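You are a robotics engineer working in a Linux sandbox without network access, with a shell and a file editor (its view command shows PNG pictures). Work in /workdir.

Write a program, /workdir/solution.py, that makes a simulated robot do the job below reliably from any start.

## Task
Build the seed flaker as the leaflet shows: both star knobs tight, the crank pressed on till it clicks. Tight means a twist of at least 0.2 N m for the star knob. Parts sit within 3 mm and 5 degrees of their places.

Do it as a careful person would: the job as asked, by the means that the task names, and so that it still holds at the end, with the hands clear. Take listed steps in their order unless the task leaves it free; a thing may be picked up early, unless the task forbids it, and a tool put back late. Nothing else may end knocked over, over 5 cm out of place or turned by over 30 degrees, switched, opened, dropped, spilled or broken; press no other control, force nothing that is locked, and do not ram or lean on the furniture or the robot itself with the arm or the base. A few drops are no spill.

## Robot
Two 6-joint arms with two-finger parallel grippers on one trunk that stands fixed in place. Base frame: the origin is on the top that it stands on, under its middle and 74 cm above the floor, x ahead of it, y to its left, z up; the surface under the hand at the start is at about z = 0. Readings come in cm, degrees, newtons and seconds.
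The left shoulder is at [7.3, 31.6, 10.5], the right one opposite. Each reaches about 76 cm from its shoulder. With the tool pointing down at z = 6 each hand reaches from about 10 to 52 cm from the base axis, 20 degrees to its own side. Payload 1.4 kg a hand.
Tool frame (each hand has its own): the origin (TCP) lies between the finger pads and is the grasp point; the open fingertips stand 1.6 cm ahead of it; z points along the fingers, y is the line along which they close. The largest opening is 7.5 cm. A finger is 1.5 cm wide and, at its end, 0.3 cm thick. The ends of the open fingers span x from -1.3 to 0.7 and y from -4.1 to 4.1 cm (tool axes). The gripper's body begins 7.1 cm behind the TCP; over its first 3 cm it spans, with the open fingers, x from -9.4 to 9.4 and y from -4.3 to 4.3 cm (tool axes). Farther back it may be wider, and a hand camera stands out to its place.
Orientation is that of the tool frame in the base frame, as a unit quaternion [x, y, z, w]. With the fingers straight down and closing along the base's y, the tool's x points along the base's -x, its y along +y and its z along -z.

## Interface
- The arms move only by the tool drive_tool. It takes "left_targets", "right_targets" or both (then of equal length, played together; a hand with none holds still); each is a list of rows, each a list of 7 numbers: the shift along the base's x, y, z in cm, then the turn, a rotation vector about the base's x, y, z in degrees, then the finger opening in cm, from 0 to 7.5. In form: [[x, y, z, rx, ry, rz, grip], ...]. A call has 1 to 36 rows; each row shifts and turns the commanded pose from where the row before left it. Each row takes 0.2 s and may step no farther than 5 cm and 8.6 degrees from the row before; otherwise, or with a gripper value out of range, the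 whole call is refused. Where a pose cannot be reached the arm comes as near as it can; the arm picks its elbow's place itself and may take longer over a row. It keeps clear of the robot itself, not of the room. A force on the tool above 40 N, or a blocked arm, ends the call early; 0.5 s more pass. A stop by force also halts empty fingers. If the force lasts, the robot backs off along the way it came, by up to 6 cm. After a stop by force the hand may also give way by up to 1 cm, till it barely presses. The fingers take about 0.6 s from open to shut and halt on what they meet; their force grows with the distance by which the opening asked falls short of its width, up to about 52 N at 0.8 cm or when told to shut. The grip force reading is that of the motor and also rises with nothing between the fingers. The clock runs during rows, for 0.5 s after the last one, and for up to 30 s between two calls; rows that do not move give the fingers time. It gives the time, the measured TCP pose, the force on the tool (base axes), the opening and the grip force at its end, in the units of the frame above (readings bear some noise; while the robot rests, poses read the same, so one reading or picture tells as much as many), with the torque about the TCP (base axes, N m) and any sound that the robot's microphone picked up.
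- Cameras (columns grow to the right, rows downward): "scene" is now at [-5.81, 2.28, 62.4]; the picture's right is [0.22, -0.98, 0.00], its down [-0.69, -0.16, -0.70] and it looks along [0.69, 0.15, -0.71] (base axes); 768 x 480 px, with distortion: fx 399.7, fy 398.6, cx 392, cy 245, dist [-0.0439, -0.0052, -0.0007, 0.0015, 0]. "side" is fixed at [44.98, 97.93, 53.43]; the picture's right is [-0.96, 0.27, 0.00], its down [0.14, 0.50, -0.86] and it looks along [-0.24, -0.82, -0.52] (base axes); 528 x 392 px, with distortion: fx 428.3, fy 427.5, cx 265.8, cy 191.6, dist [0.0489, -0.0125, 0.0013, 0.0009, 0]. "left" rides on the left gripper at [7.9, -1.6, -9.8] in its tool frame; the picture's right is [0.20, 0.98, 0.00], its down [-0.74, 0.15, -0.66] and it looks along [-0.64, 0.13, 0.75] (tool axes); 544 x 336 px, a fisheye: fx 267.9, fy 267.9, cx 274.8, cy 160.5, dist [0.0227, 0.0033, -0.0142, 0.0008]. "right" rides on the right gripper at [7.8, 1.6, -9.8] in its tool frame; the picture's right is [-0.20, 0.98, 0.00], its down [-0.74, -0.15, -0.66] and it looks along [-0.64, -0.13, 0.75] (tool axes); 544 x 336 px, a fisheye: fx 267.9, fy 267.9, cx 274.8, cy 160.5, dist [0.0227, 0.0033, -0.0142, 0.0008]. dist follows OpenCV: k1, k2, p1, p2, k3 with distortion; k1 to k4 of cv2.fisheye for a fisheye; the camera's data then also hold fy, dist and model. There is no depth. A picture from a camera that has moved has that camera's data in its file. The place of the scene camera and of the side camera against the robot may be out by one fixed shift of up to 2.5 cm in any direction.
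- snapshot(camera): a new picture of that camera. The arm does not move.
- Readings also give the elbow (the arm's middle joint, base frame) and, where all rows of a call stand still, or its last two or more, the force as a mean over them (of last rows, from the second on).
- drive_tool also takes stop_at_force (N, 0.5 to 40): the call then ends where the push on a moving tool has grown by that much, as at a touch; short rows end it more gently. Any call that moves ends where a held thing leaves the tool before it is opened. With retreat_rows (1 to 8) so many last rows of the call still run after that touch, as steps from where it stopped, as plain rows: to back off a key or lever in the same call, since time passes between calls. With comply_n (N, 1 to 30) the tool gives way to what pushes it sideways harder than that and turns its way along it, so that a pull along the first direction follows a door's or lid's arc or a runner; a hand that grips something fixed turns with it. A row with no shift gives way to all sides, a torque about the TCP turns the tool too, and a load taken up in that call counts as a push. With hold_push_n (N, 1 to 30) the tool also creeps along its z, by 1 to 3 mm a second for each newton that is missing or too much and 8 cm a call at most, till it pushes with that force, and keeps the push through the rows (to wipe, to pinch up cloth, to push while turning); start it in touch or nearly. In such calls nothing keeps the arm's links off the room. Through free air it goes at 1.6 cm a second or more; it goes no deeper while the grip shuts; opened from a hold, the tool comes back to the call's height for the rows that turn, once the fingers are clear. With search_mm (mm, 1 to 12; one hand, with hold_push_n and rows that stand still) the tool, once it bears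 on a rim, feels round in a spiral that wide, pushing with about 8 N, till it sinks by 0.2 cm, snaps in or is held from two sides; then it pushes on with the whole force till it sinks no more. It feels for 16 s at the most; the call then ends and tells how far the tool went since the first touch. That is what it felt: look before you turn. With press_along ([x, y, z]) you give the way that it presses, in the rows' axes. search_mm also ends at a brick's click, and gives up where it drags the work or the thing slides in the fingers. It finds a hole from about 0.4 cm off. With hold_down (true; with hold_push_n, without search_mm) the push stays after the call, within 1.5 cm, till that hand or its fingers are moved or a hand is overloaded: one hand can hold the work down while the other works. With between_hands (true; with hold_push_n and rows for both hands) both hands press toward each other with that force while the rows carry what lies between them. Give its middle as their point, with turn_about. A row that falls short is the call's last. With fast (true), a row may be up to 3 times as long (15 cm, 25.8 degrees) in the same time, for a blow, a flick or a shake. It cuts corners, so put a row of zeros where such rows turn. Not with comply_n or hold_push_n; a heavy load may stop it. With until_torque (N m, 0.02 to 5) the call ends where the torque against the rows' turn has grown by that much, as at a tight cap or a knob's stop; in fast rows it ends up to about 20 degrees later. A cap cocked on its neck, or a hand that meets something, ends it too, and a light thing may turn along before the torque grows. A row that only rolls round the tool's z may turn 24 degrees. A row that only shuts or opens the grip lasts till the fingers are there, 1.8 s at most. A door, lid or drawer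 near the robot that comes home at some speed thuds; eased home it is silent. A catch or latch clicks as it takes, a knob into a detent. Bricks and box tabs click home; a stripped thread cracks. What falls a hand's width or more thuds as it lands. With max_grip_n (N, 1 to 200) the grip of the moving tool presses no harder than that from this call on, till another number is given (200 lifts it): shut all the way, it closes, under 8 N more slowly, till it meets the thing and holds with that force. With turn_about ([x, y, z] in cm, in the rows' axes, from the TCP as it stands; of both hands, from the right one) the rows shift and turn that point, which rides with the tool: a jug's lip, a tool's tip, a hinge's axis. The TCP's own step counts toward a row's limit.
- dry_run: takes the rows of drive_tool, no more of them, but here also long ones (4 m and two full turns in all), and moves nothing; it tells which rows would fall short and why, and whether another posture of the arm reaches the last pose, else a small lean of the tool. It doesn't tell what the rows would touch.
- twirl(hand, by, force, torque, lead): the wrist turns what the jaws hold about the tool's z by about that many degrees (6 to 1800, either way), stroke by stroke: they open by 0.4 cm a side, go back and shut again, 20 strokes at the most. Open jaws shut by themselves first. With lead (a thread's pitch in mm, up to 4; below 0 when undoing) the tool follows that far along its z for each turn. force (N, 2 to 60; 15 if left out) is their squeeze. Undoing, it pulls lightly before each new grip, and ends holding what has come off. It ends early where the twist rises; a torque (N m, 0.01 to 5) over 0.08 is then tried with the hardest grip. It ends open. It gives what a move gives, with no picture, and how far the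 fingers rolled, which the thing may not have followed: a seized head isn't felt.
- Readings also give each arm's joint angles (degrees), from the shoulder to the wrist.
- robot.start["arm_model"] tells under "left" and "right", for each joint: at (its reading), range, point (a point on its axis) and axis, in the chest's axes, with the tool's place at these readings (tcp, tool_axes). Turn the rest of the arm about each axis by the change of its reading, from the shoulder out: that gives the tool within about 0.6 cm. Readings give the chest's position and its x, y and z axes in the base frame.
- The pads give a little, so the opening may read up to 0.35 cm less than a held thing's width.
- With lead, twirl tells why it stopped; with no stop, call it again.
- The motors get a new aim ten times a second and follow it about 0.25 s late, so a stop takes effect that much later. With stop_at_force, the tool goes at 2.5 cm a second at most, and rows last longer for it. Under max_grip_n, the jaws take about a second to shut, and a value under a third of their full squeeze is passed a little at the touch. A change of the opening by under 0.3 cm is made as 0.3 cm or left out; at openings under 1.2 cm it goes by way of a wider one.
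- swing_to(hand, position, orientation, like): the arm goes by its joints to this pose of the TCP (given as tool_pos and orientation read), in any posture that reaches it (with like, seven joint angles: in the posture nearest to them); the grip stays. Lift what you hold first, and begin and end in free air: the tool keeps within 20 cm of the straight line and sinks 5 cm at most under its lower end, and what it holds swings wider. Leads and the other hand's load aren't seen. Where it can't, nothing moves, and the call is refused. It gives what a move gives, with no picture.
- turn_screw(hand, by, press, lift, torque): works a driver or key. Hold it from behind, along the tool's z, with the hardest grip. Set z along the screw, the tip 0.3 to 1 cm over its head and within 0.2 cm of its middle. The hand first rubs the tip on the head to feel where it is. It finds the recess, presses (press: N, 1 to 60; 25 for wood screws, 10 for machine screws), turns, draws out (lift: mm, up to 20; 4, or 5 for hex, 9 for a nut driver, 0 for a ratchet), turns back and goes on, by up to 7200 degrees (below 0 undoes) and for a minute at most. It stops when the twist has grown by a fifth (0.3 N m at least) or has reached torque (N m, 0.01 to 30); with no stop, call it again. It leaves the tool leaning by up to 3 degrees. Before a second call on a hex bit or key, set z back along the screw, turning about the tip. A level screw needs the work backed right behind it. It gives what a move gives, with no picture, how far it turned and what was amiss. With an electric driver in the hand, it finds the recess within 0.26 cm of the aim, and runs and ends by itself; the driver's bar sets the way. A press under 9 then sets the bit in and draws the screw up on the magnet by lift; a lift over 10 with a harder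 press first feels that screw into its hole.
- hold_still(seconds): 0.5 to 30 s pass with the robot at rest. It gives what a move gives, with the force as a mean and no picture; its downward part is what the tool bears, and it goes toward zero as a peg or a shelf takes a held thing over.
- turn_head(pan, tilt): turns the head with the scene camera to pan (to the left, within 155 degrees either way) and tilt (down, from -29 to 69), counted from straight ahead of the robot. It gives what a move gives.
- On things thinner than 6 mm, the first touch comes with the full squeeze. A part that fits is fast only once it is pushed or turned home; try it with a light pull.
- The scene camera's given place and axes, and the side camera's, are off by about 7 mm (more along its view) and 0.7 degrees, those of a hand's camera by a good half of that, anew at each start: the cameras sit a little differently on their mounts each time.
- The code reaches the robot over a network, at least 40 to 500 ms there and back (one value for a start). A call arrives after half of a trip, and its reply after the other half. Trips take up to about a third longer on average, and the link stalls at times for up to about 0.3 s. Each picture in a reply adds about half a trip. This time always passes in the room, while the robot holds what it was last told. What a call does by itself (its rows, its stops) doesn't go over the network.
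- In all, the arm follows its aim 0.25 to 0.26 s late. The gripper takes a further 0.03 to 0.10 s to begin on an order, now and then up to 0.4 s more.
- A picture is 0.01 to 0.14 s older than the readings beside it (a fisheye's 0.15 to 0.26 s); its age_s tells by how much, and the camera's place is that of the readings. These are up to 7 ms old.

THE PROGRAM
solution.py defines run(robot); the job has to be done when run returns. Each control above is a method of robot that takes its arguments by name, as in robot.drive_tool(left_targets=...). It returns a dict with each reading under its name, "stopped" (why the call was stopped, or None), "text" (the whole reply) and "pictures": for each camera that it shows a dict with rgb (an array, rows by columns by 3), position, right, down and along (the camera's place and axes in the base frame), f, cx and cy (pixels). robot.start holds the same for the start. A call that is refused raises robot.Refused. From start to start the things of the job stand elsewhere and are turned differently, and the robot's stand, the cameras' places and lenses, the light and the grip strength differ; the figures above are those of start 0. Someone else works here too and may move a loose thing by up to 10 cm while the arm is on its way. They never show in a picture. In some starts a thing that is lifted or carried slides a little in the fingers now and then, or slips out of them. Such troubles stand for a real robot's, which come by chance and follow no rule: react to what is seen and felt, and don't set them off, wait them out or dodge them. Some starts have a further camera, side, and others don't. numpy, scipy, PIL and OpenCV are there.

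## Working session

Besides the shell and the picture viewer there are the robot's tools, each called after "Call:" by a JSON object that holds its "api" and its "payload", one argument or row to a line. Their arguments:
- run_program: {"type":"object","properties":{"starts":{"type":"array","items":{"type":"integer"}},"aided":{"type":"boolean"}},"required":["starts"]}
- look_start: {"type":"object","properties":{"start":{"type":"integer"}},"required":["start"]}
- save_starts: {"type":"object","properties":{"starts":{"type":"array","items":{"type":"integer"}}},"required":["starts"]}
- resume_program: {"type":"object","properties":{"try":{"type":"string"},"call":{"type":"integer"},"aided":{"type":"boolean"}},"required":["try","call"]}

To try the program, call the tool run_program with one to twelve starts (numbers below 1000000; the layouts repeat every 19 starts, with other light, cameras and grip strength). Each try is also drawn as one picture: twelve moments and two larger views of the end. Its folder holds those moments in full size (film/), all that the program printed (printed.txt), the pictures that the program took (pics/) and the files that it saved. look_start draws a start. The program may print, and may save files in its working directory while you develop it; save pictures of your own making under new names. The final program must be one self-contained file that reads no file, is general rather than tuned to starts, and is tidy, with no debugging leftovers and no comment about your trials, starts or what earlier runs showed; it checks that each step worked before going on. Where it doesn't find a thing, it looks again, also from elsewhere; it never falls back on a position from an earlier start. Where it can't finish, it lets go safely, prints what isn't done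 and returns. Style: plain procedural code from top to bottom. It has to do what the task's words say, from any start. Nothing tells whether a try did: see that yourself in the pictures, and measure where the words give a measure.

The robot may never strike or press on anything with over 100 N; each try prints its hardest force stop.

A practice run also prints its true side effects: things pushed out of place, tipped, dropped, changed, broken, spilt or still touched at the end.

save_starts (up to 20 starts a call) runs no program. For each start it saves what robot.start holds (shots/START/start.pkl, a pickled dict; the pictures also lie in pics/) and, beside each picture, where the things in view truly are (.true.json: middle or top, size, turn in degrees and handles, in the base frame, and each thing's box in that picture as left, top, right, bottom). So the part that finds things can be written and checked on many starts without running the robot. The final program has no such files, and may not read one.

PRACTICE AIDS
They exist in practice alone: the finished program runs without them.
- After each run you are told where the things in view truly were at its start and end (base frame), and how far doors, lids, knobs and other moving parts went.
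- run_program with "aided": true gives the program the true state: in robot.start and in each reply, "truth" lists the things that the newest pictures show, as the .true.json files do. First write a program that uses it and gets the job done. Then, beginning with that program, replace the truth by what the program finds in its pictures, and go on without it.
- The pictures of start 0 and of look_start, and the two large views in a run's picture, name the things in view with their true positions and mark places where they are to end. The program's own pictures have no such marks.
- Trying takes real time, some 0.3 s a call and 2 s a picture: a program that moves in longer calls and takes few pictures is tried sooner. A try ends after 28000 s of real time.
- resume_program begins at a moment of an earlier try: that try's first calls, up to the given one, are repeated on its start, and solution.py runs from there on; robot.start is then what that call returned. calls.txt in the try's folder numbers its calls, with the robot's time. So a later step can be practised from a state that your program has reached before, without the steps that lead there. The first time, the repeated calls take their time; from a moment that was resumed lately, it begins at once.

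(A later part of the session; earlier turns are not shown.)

View /workdir/v/show.jpg

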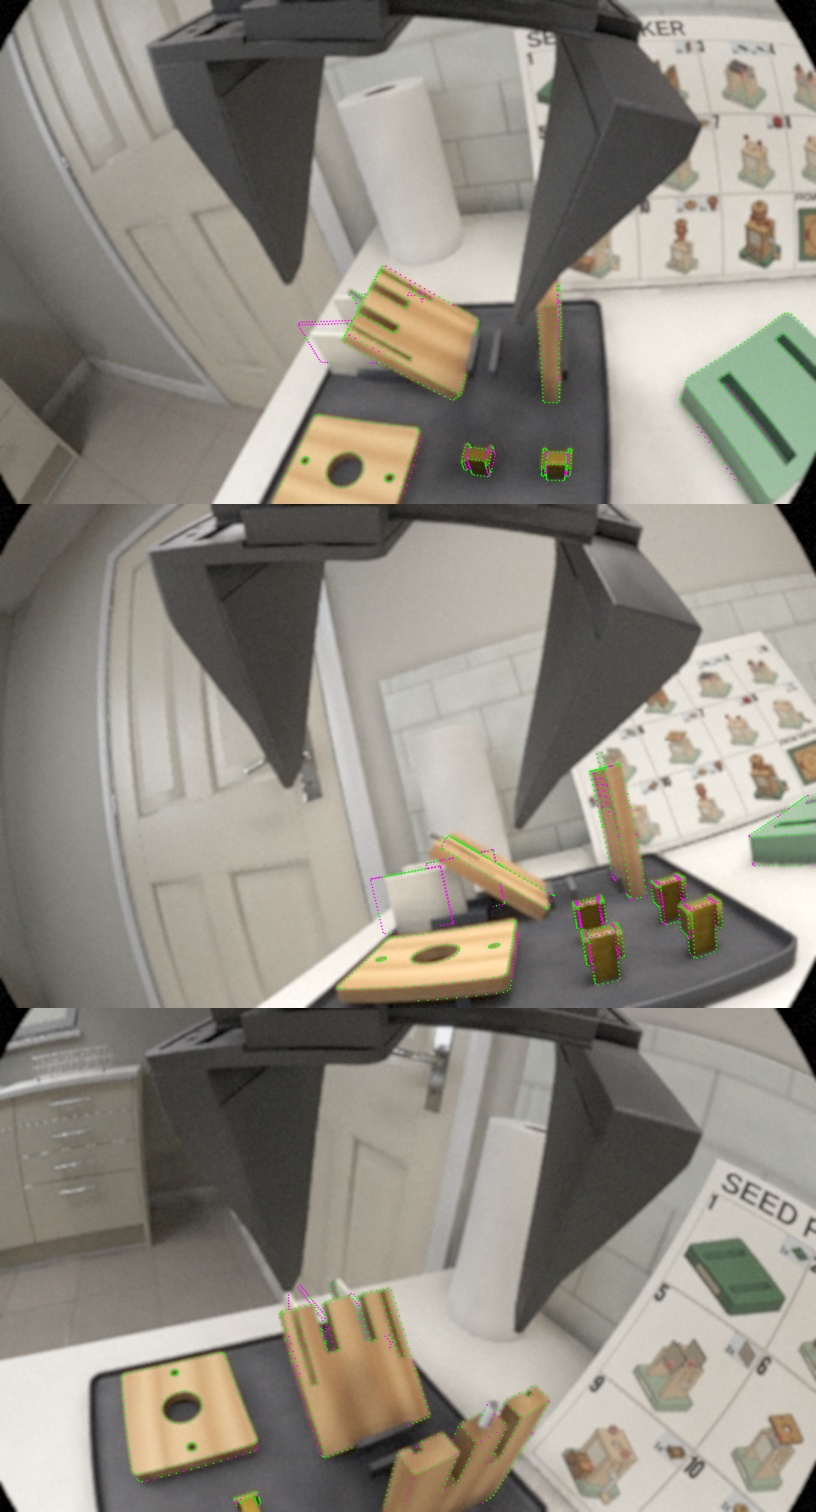

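```bash
cd /workdir && wc -l src/*.py && cat src/10_geometry.py src/20_shapes.py src/30_state.py
```

```text
   102 src/10_geometry.py
   309 src/20_shapes.py
   231 src/30_state.py
   541 src/40_vision.py
   261 src/50_motion.py
   192 src/60_looking.py
   215 src/70_places.py
   369 src/80_handling.py
    59 src/85_foot.py
    79 src/86_knob.py
    50 src/87_crank.py
    75 src/90_job.py
  2483 total
"""Build the seed flaker as its leaflet shows.

The parts are found by their colours and edges. One Kalman filter holds the poses of all parts
together with the errors of the arms and cameras, and every picture refines it. Each part is picked,
measured in the hand, lined up over its place under both hand cameras, put in and checked.
Lengths are in cm and angles in degrees; poses are 4 x 4 matrices.
"""
from functools import cache
from itertools import islice, product
from types import SimpleNamespace

import cv2
import numpy as np
from numpy.linalg import inv, norm
from scipy.sparse.csgraph import dijkstra
from scipy.spatial import ConvexHull

HANDS = ("left", "right")
RAD = np.pi / 180
UP = np.array([0.0, 0.0, 1.0])
WORLD = SimpleNamespace()


def log(*words):
    pass


class Trouble(Exception):
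    """A step did not work."""


# ---------------------------------------------------------------------------------------- geometry

def frame(shift=(0, 0, 0), turn=(0, 0, 0)):
    """The pose with that shift and that rotation vector or matrix."""
    T = np.eye(4)
    T[:3, 3] = shift
    T[:3, :3] = turn if np.ndim(turn) == 2 else cv2.Rodrigues(np.asarray(turn, float) * RAD)[0]
    return T


def at(x=0, y=0, z=0, yaw=0):
    return frame((x, y, z), (0, 0, yaw))


def turned(x=0, y=0, z=0):
    return frame(turn=(x, y, z))


def turn_of(T):
    R = T[:3, :3]
    half = np.array([R[2, 1] - R[1, 2], R[0, 2] - R[2, 0], R[1, 0] - R[0, 1]]) / 2
    if np.trace(R) > 2.9:
        return half * (1 + half @ half / 6) / RAD
    return cv2.Rodrigues(R)[0].ravel() / RAD


def twist(six):
    return frame(six[:3], six[3:])


def twist_of(T):
    return np.concatenate([T[:3, 3], turn_of(T)])


def yaw_of(T):
    return np.arctan2(T[1, 0], T[0, 0]) / RAD


def wrapped(angle, period=360):
    return (angle + period / 2) % period - period / 2


def heading(angle):
    return np.array([np.cos(angle * RAD), np.sin(angle * RAD), 0])


def bearing(vector):
    return np.arctan2(vector[1], vector[0]) / RAD


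def apply(T, points):
    return np.asarray(points) @ T[:3, :3].T + T[:3, 3]


def adjoint(T):
    """Carries a small twist in the frame T over to the frame that T is given in."""
    x, y, z = T[:3, 3] * RAD
    A = np.zeros((6, 6))
    A[:3, :3] = A[3:, 3:] = T[:3, :3]
    A[:3, 3:] = np.array([[0, -z, y], [z, 0, -x], [-y, x, 0]]) @ T[:3, :3]
    return A


def between(A, B, share):
    R = frame(turn=turn_of(B @ inv(A)) * share)[:3, :3] @ A[:3, :3]
    return frame(A[:3, 3] + (B[:3, 3] - A[:3, 3]) * share, R)


def tool_at(point, azimuth=0, tilt=0, lean=0):
    """A tool pose that points down, tilted forward about its closing line and leant sideways."""
    return at(*point, azimuth) @ turned(x=lean) @ turned(y=180 - tilt)
# ------------------------------------------------------------------------------------------ shapes
# A shape has sharp edges (rows of point, direction and share of the edge), cones whose outline
# depends on the view, and convex solids with a colour each.

ALONG_X, ALONG_Y = turned(y=90), turned(x=-90)
FOOT_TOP, SLOT_FLOOR, SIDE_TOP, AXLE_HEIGHT, PLATE_TOP, STUD_TIP = 2.6, 1.0, 12.5, 9.05, 13.5, 14.2
SIDE_X, NOTCH_Y, GROOVE_Y = 4.0, 1.65, 3.92
FAR = 4.5


def new_shape():
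    return {"edges": [np.zeros((0, 7))], "cones": [], "solids": [], "colours": []}


def line(a, b, step=0.4):
    a, b = np.array(a, float), np.array(b, float)
    n = max(1, int(norm(b - a) / step))
    rows = np.empty((n, 7))
    rows[:, :3] = a + (b - a) * (np.arange(n)[:, None] + 0.5) / n
    rows[:, 3:6], rows[:, 6] = (b - a) / norm(b - a), 1 / n
    return rows


def ring(T, radius, first=0, span=360):
    n = int(max(span / 30, radius * span * RAD / 0.4))
    a = (first + span * (np.arange(n) + 0.5) / n) * RAD
    c, s = np.cos(a), np.sin(a)
    return np.c_[apply(T, np.c_[radius * c, radius * s, 0 * a]), np.c_[-s, c, 0 * a] @ T[:3, :3].T,
                 np.full(n, span / 90 / n)]


def corners(xs, ys, zs):
    return np.array(list(product(xs, ys, zs)), float)


def add_solid(shape, points, colour):
    shape["solids"].append(np.array(points, float))
    shape["colours"].append(colour)


def add_path(shape, points, closed=True, step=0.4):
    ends = list(points[1:]) + list(points[:1] if closed else [])
    shape["edges"] += [line(a, b, step) for a, b in zip(points, ends)]


def add_rectangle(shape, xs, ys, z, step=0.4):
    add_path(shape, corners(xs, ys, [z])[[0, 1, 3, 2]], step=step)


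def add_box(shape, xs, ys, zs, colour, step=0.4):
    for z in zs:
        add_rectangle(shape, xs, ys, z, step)
    shape["edges"] += [line((x, y, zs[0]), (x, y, zs[1]), step) for x in xs for y in ys]
    add_solid(shape, corners(xs, ys, zs), colour)


def add_lathe(shape, T, profile, rims, colour):
    """A turned body about the z of T; profile is (z, radius) pairs, rims picks the sharp ones."""
    circle = np.array([heading(a) for a in range(0, 360, 24)])
    shape["edges"] += [ring(T @ at(z=profile[i][0]), profile[i][1]) for i in rims]
    for (z0, r0), (z1, r1) in zip(profile, profile[1:]):
        shape["cones"].append((T, z0, r0, z1, r1))
        add_solid(shape, apply(T, np.vstack([circle * r0 + z0 * UP, circle * r1 + z1 * UP])), colour)


def add_rounded_rims(shape, a, b, radius, heights):
    for z, s in product(heights, (-1, 1)):
        shape["edges"] += [line((radius - a, s * b, z), (a - radius, s * b, z), 0.55),
                           line((s * a, radius - b, z), (s * a, b - radius, z), 0.55),
                           ring(at(s * (a - radius), s * (b - radius), z), radius, 90 - 90 * s, 90),
                           ring(at(-s * (a - radius), s * (b - radius), z), radius, 180 - 90 * s, 90)]


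def distinct(rows, grain=0.001):
    return rows[np.unique((rows / grain).round() + 0.0, axis=0, return_index=True)[1]]


def finished(shape, period=360, tumbles=(), rack=None):
    """Adds what the searches and the clearance checks need.

    period is the symmetry about z, tumbles are the turns into the other ways in which the shape can lie,
    and rack is its height in its rack.
    """
    faces, points, spots, tints = [], [], [], []
    for solid, colour in zip(shape["solids"], shape["colours"]):
        planes = distinct(ConvexHull(solid).equations)
        faces.append(distinct(np.vstack([planes, np.c_[np.eye(3), -solid.max(0)], np.c_[-np.eye(3), solid.min(0)]])))
        touching = (np.abs(solid @ planes[:, :3].T + planes[:, 3]) < 0.01).astype(int)
        for i, j in zip(*np.nonzero(np.triu(touching @ touching.T >= 2, 1))):
            if norm(solid[i] - solid[j]) > 1.2:
                points.append(line(solid[i], solid[j], 0.7)[:, :3])
        points.append(solid)
        inner = (solid + (solid.mean(0) - solid) * 0.4)[::max(1, len(solid) // 7)]
        spots += list(inner)
        tints += [colour] * len(inner)
    points = distinct(np.vstack(points), 0.25)
    middle = (points.min(0) + points.max(0)) / 2
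    keep = [i for i, tint in enumerate(tints) if tint]
    keep = keep[::1 + len(keep) // 32]
    slants = [turned(x=tilt) @ at(yaw=yaw) for tilt in range(18, 170, 24)
              for yaw in np.linspace(0, period, int(period * np.sin(tilt * RAD) / 30) + 1, endpoint=False)]
    rests, slants = ([at(*-apply(R, middle)[:2], -apply(R, points)[:, 2].min()) @ R for R in turns]
                     for turns in ([turned(*turn) for turn in [(0, 0), *tumbles]], slants))
    shape.update(edges=np.vstack(shape["edges"]), planes=np.vstack(faces), points=points,
                 starts=np.cumsum([0] + [len(f) for f in faces[:-1]]), middle=middle,
                 radius=norm(points - middle, axis=1).max(), spots=np.array(spots)[keep],
                 tints=[tints[i] for i in keep], rests=rests, laid_out=rests[:1] + [at(z=rack)] * bool(rack),
                 slants=slants, period=period)
    return shape


def foot_shape():
    """Its label is on the face towards -y."""
    shape = new_shape()
    add_rounded_rims(shape, 7.48, 6.48, 0.8, (0, FOOT_TOP))
    for s in (-1, 1):
        for z in (SLOT_FLOOR, FOOT_TOP):
            add_rectangle(shape, (s * SIDE_X - 0.76, s * SIDE_X + 0.76), (-4.86, 4.86), z, 0.5)
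        add_solid(shape, np.vstack([corners((-7.45, 7.45), (s * 4.86, s * 5.9), (0, FOOT_TOP)),
                                    corners((-6.9, 6.9), [s * 6.45], (0, FOOT_TOP))]), "green")
        add_solid(shape, corners((s * 4.76, s * 7.45), (-5.5, 5.5), (0, FOOT_TOP)), "green")
    add_solid(shape, corners((-3.24, 3.24), (-5.5, 5.5), (0, FOOT_TOP)), "green")
    add_solid(shape, corners((-7, 7), (-6, 6), (0, SLOT_FLOOR)), None)
    return finished(shape, period=180)


def side_shape():
    """Its grooves are in the face towards +x."""
    shape = new_shape()
    t, w, h, notch, floor, deep = 0.7, 4.79, 11.5, 7.55, 5.5, 0.25
    n0, n1, g0, g1 = NOTCH_Y - 0.55, NOTCH_Y + 0.55, GROOVE_Y - 0.26, GROOVE_Y + 0.26
    add_rectangle(shape, (-t, t), (-n0, n0), h, 0.45)
    for s in (-1, 1):
        add_path(shape, [(-t, s * 2.4, 0), (-t, s * w, 0), (t, s * w, 0), (t, s * 2.4, 0)], False, 0.35)
        add_path(shape, [(x, s * y, h) for x, y in ((-t, n1), (t, n1), (t, g0), (deep, g0), (deep, g1),
                                                    (t, g1), (t, w), (-t, w))])
        add_rectangle(shape, (-t, t), (s * n0, s * n1), notch, 0.5)
        add_path(shape, [(t, s * y, z) for y, z in ((g0, h), (g0, floor), (g1, floor), (g1, h))], False, 0.6)
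        for x, (y, z) in product((-t, t), ((w, 0), (n0, notch), (n1, notch))):
            shape["edges"].append(line((x, s * y, z), (x, s * y, h), 0.55))
        for x, ys in ((t, (n1, g0)), (deep, (n1, w)), (t, (g1, w))):
            add_solid(shape, corners((-t, x), s * np.array(ys), (floor - 1, h)), "wood" if x == deep else None)
    for y, zs in ((w, (0, floor)), (g0, (floor - 1, notch)), (n0, (notch - 1, h))):
        add_solid(shape, corners((-t, t), (-y, y), zs), "wood")
    add_lathe(shape, at(), [(h, 0.26), (13.15, 0.26)], [], None)
    return finished(shape, 360, [(0, 90), (0, -90), (90, 0), (-90, 0)])


def roller_shape(end):
    """Its axis is x, and its shaft ends at -5.2 and at end."""
    shape = new_shape()
    add_lathe(shape, ALONG_X, [(-3.14, 1.59), (3.14, 1.59)], [0, 1], "steel")
    add_lathe(shape, ALONG_X, [(-5.2, 0.47), (-3.14, 0.47)], [0], "steel")
    add_lathe(shape, ALONG_X, [(3.14, 0.47), (end, 0.47)], [1], "steel")
    return finished(shape, 360 if end > 5.2 else 180)


def block_shape():
    shape = new_shape()
    add_box(shape, (-0.69, 0.69), (-0.49, 0.49), (0, 3), "brass", 0.25)
    for s in (-1, 1):
        add_box(shape, (s * 0.79, s * 1.03), (-0.785, 0.785), (1.48, 3), "brass", 0.25)
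    return finished(shape, 180, [(90, 0), (0, 90), (180, 0)])


def panel_shape():
    shape = new_shape()
    add_box(shape, (-3.7, 3.7), (-0.2, 0.2), (0, 6), "cream", 0.35)
    shape["edges"] = [rows[(rows[:, 2] > 0) | (np.abs(rows[:, 0]) > 2.4)] for rows in shape["edges"]]
    return finished(shape, 180, [(90, 0)])


def top_shape():
    shape = new_shape()
    add_rounded_rims(shape, 5.2, 4.8, 0.45, (0, 1))
    shape["edges"] += [ring(at(z=1), 1.65), ring(at(-SIDE_X, 0, 1), 0.355), ring(at(SIDE_X, 0, 1), 0.355)]
    for s in (-1, 1):
        add_solid(shape, corners((s * 1.65, s * 5.15), (-4.65, 4.65), (0, 1)), "wood")
        add_solid(shape, corners((-5.05, 5.05), (s * 1.65, s * 4.75), (0, 1)), "wood")
    return finished(shape, 180, rack=1)


def knob_shape():
    shape = new_shape()
    add_lathe(shape, at(), [(0, 0.68), (0.5, 0.68)], [], None)
    add_lathe(shape, at(), [(0.5, 1.33), (1.6, 1.33)], [0, 1], "red")
    shape["edges"].append(ring(at(z=1.6), 0.28))
    return finished(shape, 0, [(180, 0), (90, 0), (40, 0)])


def crank_shape():
    """The origin is the mouth of its bore, x runs into the bore and y along the arm."""
    shape = new_shape()
    add_lathe(shape, ALONG_X, [(0, 1.09), (1.55, 1.09)], [0, 1], "steel")
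    shape["edges"].append(ring(ALONG_X, 0.56))
    shape["edges"] += [line((x, -0.4, z), (x, 5.8, z)) for x in (1.55, 2.04) for z in (-0.9, 0.9)]
    add_solid(shape, corners((1.55, 2.04), (-0.9, 6.3), (-0.9, 0.9)), None)
    add_lathe(shape, at(y=5.47) @ ALONG_X, [(2.2, 0.8), (3.0, 1.03), (4.75, 1.03), (5.55, 0.74)], [3], "wood")
    return finished(shape, 360, [(180, 0), (48, 76), (-26, -86)])


def drawer_shape():
    """The origin is at the bottom of the front plate's back, and y runs to the rear."""
    shape = new_shape()
    a, length, h, wall = 3.2, 9.58, 3.37, 0.34
    add_box(shape, (-4, 4), (-0.6, 0), (0, 3.6), "wood")
    for x, front, rear, z in ((a, 0, length, 0), (a, 0, length, h), (a - wall, 0.4, length - wall, h)):
        add_path(shape, [(-x, front, z), (-x, rear, z), (x, rear, z), (x, front, z)], False, 0.5)
    for s in (-1, 1):
        shape["edges"].append(line((s * a, length, 0), (s * a, length, h)))
        add_solid(shape, corners((s * (a - wall), s * a), (0, length), (0, h)), "wood")
    for ys in ((0, 0.4), (length - wall, length)):
        add_solid(shape, corners((-a, a), ys, (0, h)), "wood")
    add_solid(shape, corners((-a, a), (0, length), (0, wall)), "wood")
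    add_lathe(shape, at(z=2.02) @ ALONG_Y, [(-2.2, 0.6), (-0.6, 0.66)], [0], None)
    return finished(shape, 360, [(-7, 90), (-7, -90), (-179, 0), (-90, 0)])


def hopper_shape():
    shape = new_shape()
    add_lathe(shape, at(), [(0, 1.43), (0.8, 1.52)], [0], "copper")
    add_lathe(shape, at(), [(0.8, 2.01), (2.88, 2.04), (5.16, 3.56), (7, 3.55)], [0, 3], "copper")
    return finished(shape, 0, [(180, 0), (70.6, 0)])


def lid_shape():
    shape = new_shape()
    add_lathe(shape, at(), [(0, 2.98), (0.69, 3.1)], [0], None)
    add_lathe(shape, at(), [(0.69, 3.7), (1.2, 3.7)], [0, 1], "wood")
    add_lathe(shape, at(), [(1.2, 0.92), (3.42, 1.03)], [1], "wood")
    return finished(shape, 0, [(140, 0), (180, 0)])


def finger_shape(s):
    """One finger of a shut gripper in the tool's frame; s tells on which side of y it is."""
    shape = new_shape()
    tip, far_tip, far_root, root, nail, knee, shoulder = np.array([
        (0.56, -0.03, 1.55), (-0.64, -0.04, 1.33), (-4.87, 0.21, -3.32), (0.66, 0.33, -5.22),
        (0.63, 0.28, 1.57), (0.63, 0.76, -1.12), (0.66, 2.03, -4.22)]) * (1, s, 1)
    add_path(shape, [root, tip, far_tip, far_root], False, 0.25)
    add_path(shape, [nail, knee, shoulder], False, 0.2)
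    add_solid(shape, [tip, far_tip, far_root, root, nail, knee], None)
    add_solid(shape, [knee, shoulder, far_root, root], None)
    add_solid(shape, np.vstack([corners((-6.6, 1.1), (s * 0.2, s * 2.9), (-7.1, -6.0)),
                                [shoulder, far_root]]), None)
    return finished(shape)


def palm_shape():
    shape = new_shape()
    add_solid(shape, corners((-9.4, 2.0), (-4.5, 4.5), (-13.5, -7.1)), None)
    add_solid(shape, corners((1.0, 10.0), (-4.0, 4.0), (-13.5, -7.1)), None)
    return finished(shape)


SHAPES = {"foot": foot_shape(), "side": side_shape(), "long": roller_shape(8.0), "short": roller_shape(5.2),
          "block": block_shape(), "panel": panel_shape(), "top": top_shape(), "knob": knob_shape(),
          "crank": crank_shape(), "drawer": drawer_shape(), "hopper": hopper_shape(), "lid": lid_shape()}
FINGERS, PALM = {s: finger_shape(s) for s in (-1, 1)}, palm_shape()
TELLTALES = {"side": (SHAPES["side"], corners([0.72], (-GROOVE_Y, GROOVE_Y), np.arange(6, 11.1, 0.5)), 0.58, (1, 0, 0))}
TELLTALES["long"] = TELLTALES["short"] = SHAPES["short"], corners(np.arange(6, 7.7, 0.2), [0], [0]), 1.1, UP
PARTS = ("foot", "knob 1", "knob 2", "hopper", "side 1", "side 2", "top", "drawer", "lid", "block 1", "block 2",
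         "block 3", "block 4", "long roller", "short roller", "crank", "panel 1", "panel 2")


def kind_of(name):
    return name.split()[0]


def shape_of(name):
    return SHAPES[kind_of(name)]


def outline(shape, eye):
    """The sharp edges and the outlines of the round faces, as seen from eye."""
    rows = [shape["edges"]]
    for T, z0, r0, z1, r1 in shape["cones"]:
        x, y, z = (eye - T[:3, 3]) @ T[:3, :3]
        cosine = (r0 + (z - z0) * (r1 - r0) / (z1 - z0)) / (np.hypot(x, y) + 1e-9)
        for s in (-1, 1) if abs(cosine) < 1 else ():
            out = heading(bearing((x, y)) + s * np.arccos(cosine) / RAD)
            rows.append(line(*apply(T, [out * r0 + z0 * UP, out * r1 + z1 * UP]), 0.35))
    return np.vstack(rows)


def distance_to(shape, points):
    """How far the points lie outside the shape at least; below zero inside it."""
    heights = shape["planes"][:, :3] @ points.T + shape["planes"][:, 3:]
    return np.maximum.reduceat(heights, shape["starts"]).min(0)


def gap(a, Ta, b, Tb):
    """About how far two shapes are apart."""
    apart = norm(apply(Ta, a["middle"]) - apply(Tb, b["middle"])) - a["radius"] - b["radius"]
    if apart > FAR:
        return apart
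    T = inv(Ta) @ Tb
    return min(distance_to(a, apply(T, b["points"])).min(), distance_to(b, apply(inv(T), a["points"])).min())


def behind(shape, points, eye, grow):
    """Which points the shape, grown by so much, hides from eye."""
    planes, starts = shape["planes"], shape["starts"]
    here = planes[:, :3] @ points.T + (planes[:, 3:] - grow)
    there = (planes[:, :3] @ eye + planes[:, 3] - grow)[:, None]
    cross = here / np.where(np.abs(here - there) < 1e-9, 1e-9, here - there)
    enter = np.maximum.reduceat(np.where(here > 0, np.where(there > 0, 2, cross), 0), starts)
    leave = np.minimum.reduceat(np.where((here <= 0) & (there > 0), cross, 1), starts)
    return (enter < leave).any(0)
# -------------------------------------------------------------------------------- what is believed
# Poses form a tree of nodes. WORLD.cover is the covariance of the small twists by which all nodes
# may be off, and of each arm's joint offsets and sag.

JOINTS = [0, 1, 3, 4, 5, 6]
PLAY = np.array([0.06, 0.06, 0.06, 0.15, 0.15, 0.15])
RESTING = np.array([0, 0, 0.03, 0.25, 0.25, 0])
LEANING = np.array([0, 0, 0.4, 8, 8, 0])
SLIDING = np.array([1, 1, 0, 0, 0, 8.0])
IN_FINGERS = np.array([0.5, 0.1, 0.5, 2, 7, 2])
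TRAILING = np.array([0.25, -0.5, -0.35, 0.3, 0.5, 0.3])


def add_unknowns(sigma):
    n = len(WORLD.cover)
    WORLD.cover = np.pad(WORLD.cover, (0, len(sigma)))
    WORLD.cover[n:, n:] = np.diag(np.square(sigma))
    return slice(n, n + len(sigma))


def set_node(name, parent, local, sigma=(0,) * 6, axes=None):
    """Starts a node afresh at a pose in its parent."""
    rows = WORLD.nodes[name].rows if name in WORLD.nodes else add_unknowns(np.zeros(6))
    WORLD.nodes[name] = SimpleNamespace(parent=parent, local=local, rows=rows)
    WORLD.cover[rows] = WORLD.cover[:, rows] = 0
    loosen(name, sigma, axes)


def spread_of(name, sigma, axes=None):
    """The covariance of a move of the node by about sigma, in its own frame or in the frame axes."""
    mix = np.eye(6) if axes is None else adjoint(inv(pose(name)) @ axes)
    return mix @ np.diag(np.square(sigma)) @ mix.T


def loosen(name, sigma, axes=None):
    rows = WORLD.nodes[name].rows
    WORLD.cover[rows, rows] += spread_of(name, sigma, axes)


def pose(name):
    if name is None:
        return np.eye(4)
    node = WORLD.nodes[name]
    if name in HANDS:
        return true_tool(name, WORLD.arms[name].q)
    return pose(node.parent) @ node.local


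def relative(name, other):
    return inv(pose(other)) @ pose(name)


def sensitivity(name):
    """The twist of the node in the base frame for each of the unknowns."""
    if name is None:
        return np.zeros((6, len(WORLD.cover)))
    node = WORLD.nodes[name]
    J = sensitivity(node.parent)
    J[:, node.rows] += adjoint(pose(name))
    if name in HANDS:
        arm = WORLD.arms[name]
        _, points, axes = chain(arm, arm.q + bend(arm, arm.q))
        joints = np.vstack([np.cross(points, axes).T * RAD, axes.T])
        J[:, arm.rows] += np.hstack([joints, joints[:, 1:4] * weight_on_joints(arm, arm.q)])
    return J


def relative_sensitivity(name, other):
    return adjoint(inv(pose(name))) @ (sensitivity(name) - sensitivity(other))


def doubt(name, other):
    """The covariance of the node's pose against the other node, along its own axes."""
    A = relative_sensitivity(name, other)
    return A @ WORLD.cover @ A.T


def hand_over(name, parent):
    """Lets the node ride on another parent from now on."""
    node, step = WORLD.nodes[name], np.eye(len(WORLD.cover))
    step[node.rows] = relative_sensitivity(name, parent)
    node.local, node.parent = relative(name, parent), parent
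    WORLD.cover = step @ WORLD.cover @ step.T


def exchange(name, other):
    """Lets two parts that look alike change their names."""
    WORLD.nodes[name], WORLD.nodes[other] = WORLD.nodes[other], WORLD.nodes[name]
    WORLD.found = {{name: other, other: name}.get(part, part) for part in WORLD.found}


def learn(name, other, measured, information, pull=np.zeros(6)):
    """Takes in a measured pose of a node against another; pull is what the data still ask for there."""
    done = np.zeros(len(WORLD.cover))
    for _ in range(3):
        A = relative_sensitivity(name, other)
        spread = WORLD.cover @ A.T
        gain = spread @ inv(np.eye(6) + information @ A @ spread)
        step = gain @ (pull + information @ (twist_of(inv(relative(name, other)) @ measured) + A @ done)) - done
        done += step
        for node in WORLD.nodes.values():
            node.local = node.local @ twist(step[node.rows])
        for arm in WORLD.arms.values():
            arm.errors = arm.errors + step[arm.rows]
        if np.abs(step).max() < 0.2:
            break
    cover = WORLD.cover - gain @ information @ spread.T
    WORLD.cover = (cover + cover.T) / 2


def chain(arm, q):
    """The tool's pose, and the points and axes of the joints, for these joint angles."""
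    R, shift, points, axes = np.eye(3), np.zeros(3), np.empty((6, 3)), np.empty((6, 3))
    for i, turn in enumerate(arm.axes * (q * RAD)[:, None]):
        points[i], axes[i] = R @ arm.points[i] + shift, R @ arm.axes[i]
        R = R @ cv2.Rodrigues(turn)[0]
        shift = points[i] - R @ arm.points[i]
    return frame(shift, R) @ arm.tool, points, axes


def joints_for(arm, T):
    """The joint angles that bring the arm's model to T, or None. Links are complex: height + i reach."""
    move, side = T @ inv(arm.tool), arm.axes[4, 0]
    wrist = apply(move, arm.points[4]) - arm.points[0]
    R = at(yaw=-bearing(wrist))[:3, :3] @ move[:3, :3]
    pitch = np.arctan2(side * R[0, 1], side * R[2, 1])
    stand, upper, fore, last, _ = np.diff(arm.points, axis=0) @ (1j, 0, 1)
    span = wrist[2] + 1j * norm(wrist[:2]) - stand - last * np.exp(1j * pitch)
    cosine = (abs(span) ** 2 - abs(upper) ** 2 - abs(fore) ** 2) / (2 * abs(upper * fore))
    if abs(cosine) > 1:
        return None
    elbow = np.arccos(cosine) - np.angle(fore / upper)
    shoulder = np.angle(span / (upper + fore * np.exp(1j * elbow)))
    return wrapped(np.array([bearing(wrist) * RAD * arm.axes[0, 2], shoulder, elbow, pitch - shoulder - elbow,
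                             np.arccos(np.clip(R[1, 1], -1, 1)), np.arctan2(side * R[1, 0], -side * R[1, 2])]) / RAD)


def upright_arm(model, chest):
    """The arm's model with all joints at zero, where its axes lie along those of the base."""
    u, _, v = np.linalg.svd(np.array(model["tool_axes"], float).T)
    axes = np.array(model["axis"], float)[JOINTS] @ chest[:3, :3].T
    read = SimpleNamespace(points=apply(chest, model["point"])[JOINTS], axes=axes / norm(axes, axis=1, keepdims=True),
                           tool=chest @ frame(model["tcp"], u @ v))
    tool, points, axes = chain(read, -np.array(model["at"], float)[JOINTS])
    points[4] = points[5, 0], points[0, 1], tool[2, 3]
    points[5, 2], points[:4, 1] = tool[2, 3], points[0, 1]
    return SimpleNamespace(points=points, axes=axes.round(), tool=frame(tool[:3, 3], tool[:3, :3].round()),
                           limits=np.array(model["range"], float)[JOINTS])


def weight_on_joints(arm, q):
    """Roughly the torque of the arm's weight (N m) about the three pitching joints."""
    T, points, axes = chain(arm, q)
    middles = np.array([(points[1] + points[2]) / 2, (points[2] + points[3]) / 2, (points[4] + T[:3, 3]) / 2])
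    masses, out = np.array([1.4, 1.0, 1.6]), np.array([axes[1, 1], -axes[1, 0], 0])
    return np.array([0.098 * masses[i:] @ (middles[i:] - points[i + 1]) @ out for i in range(3)])


def bend(arm, q):
    """By how much the true joint angles differ from those that the motors read."""
    offsets = arm.errors[:6].copy()
    offsets[1:4] += arm.errors[6:] * weight_on_joints(arm, q)
    return offsets


def true_tool(hand, q):
    arm = WORLD.arms[hand]
    stand = pose(hand + " stand") @ arm.unstand
    return stand @ chain(arm, q + bend(arm, q))[0] @ WORLD.nodes[hand].local


def motors_for(hand, T):
    """The motor angles that truly bring the tool to T, or None."""
    arm = WORLD.arms[hand]
    q = joints_for(arm, inv(pose(hand + " stand") @ arm.unstand) @ T @ inv(WORLD.nodes[hand].local))
    return None if q is None else q - bend(arm, q - arm.errors[:6])


def joint_margin(hand, q):
    limits = WORLD.arms[hand].limits
    return -99 if q is None else min((q - limits[:, 0]).min(), (limits[:, 1] - q).min())


def read_tool(reply, hand):
    x, y, z, w = np.array(reply[hand + "_orientation"], float)
    axis = np.array([x, y, z])
    return frame(reply[hand + "_tool_pos"], axis / (norm(axis) + 1e-12) * 2 * np.arctan2(norm(axis), w) / RAD)


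def read_camera(picture):
    u, _, v = np.linalg.svd(np.array([picture["right"], picture["down"], picture["along"]], float).T)
    return frame(picture["position"], u @ v)


def note_tool(hand, T):
    """Takes in a new reading of the tool's pose: the farther it went, the more of its play is new."""
    arm, node = WORLD.arms[hand], WORLD.nodes[hand]
    q = joints_for(arm, T)
    kept = np.exp(-norm(q - arm.q) / 50)
    arm.q, node.local = q, twist(twist_of(node.local) * kept)
    WORLD.cover[node.rows] *= kept
    WORLD.cover[:, node.rows] *= kept
    loosen(hand, PLAY * np.sqrt(1.005 - kept ** 2))


def note(reply):
    for hand in HANDS:
        note_tool(hand, read_tool(reply, hand))
        WORLD.arms[hand].width = reply[hand + "_grip_width"]
    WORLD.reply = reply
    return reply


def begin(robot):
    start = robot.start
    vars(WORLD).update(robot=robot, cover=np.zeros((0, 0)), nodes={}, arms={}, found=set(), seats={}, threaded={},
                       trays=[], racks=[], unknown={}, adrift=set(), dice=np.random.default_rng(1))
    chest = frame(start["chest position"], np.array(start["chest axes"], float).T)
    for hand in HANDS:
        arm = WORLD.arms[hand] = upright_arm(start["arm_model"][hand], chest)
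        read = read_tool(start, hand)
        vars(arm).update(q=joints_for(arm, read), aim=read, lag=TRAILING, planned=joints_for(arm, read),
                         course=np.zeros(6), grip=7.5, holds=None, seat=at(), lens=start["pictures"][hand],
                         mount=inv(read) @ read_camera(start["pictures"][hand]),
                         errors=np.array([0, 0, 0, 0, 0, 0, 0.1, 0.2, 0.1]),
                         rows=add_unknowns([2.5] * 6 + [0.15, 0.25, 0.3]))
        arm.unstand = at(*-arm.points[0, :2])
        set_node(hand + " stand", None, inv(arm.unstand), [0.7, 0.7, 0.7, 0.5, 0.5, 0.1])
        set_node(hand, hand + " stand", at(), PLAY)
        set_node(hand + " eye", hand, arm.mount, [0.25, 0.25, 0.6, 0.3, 0.3, 0.3])
    note(start)
```

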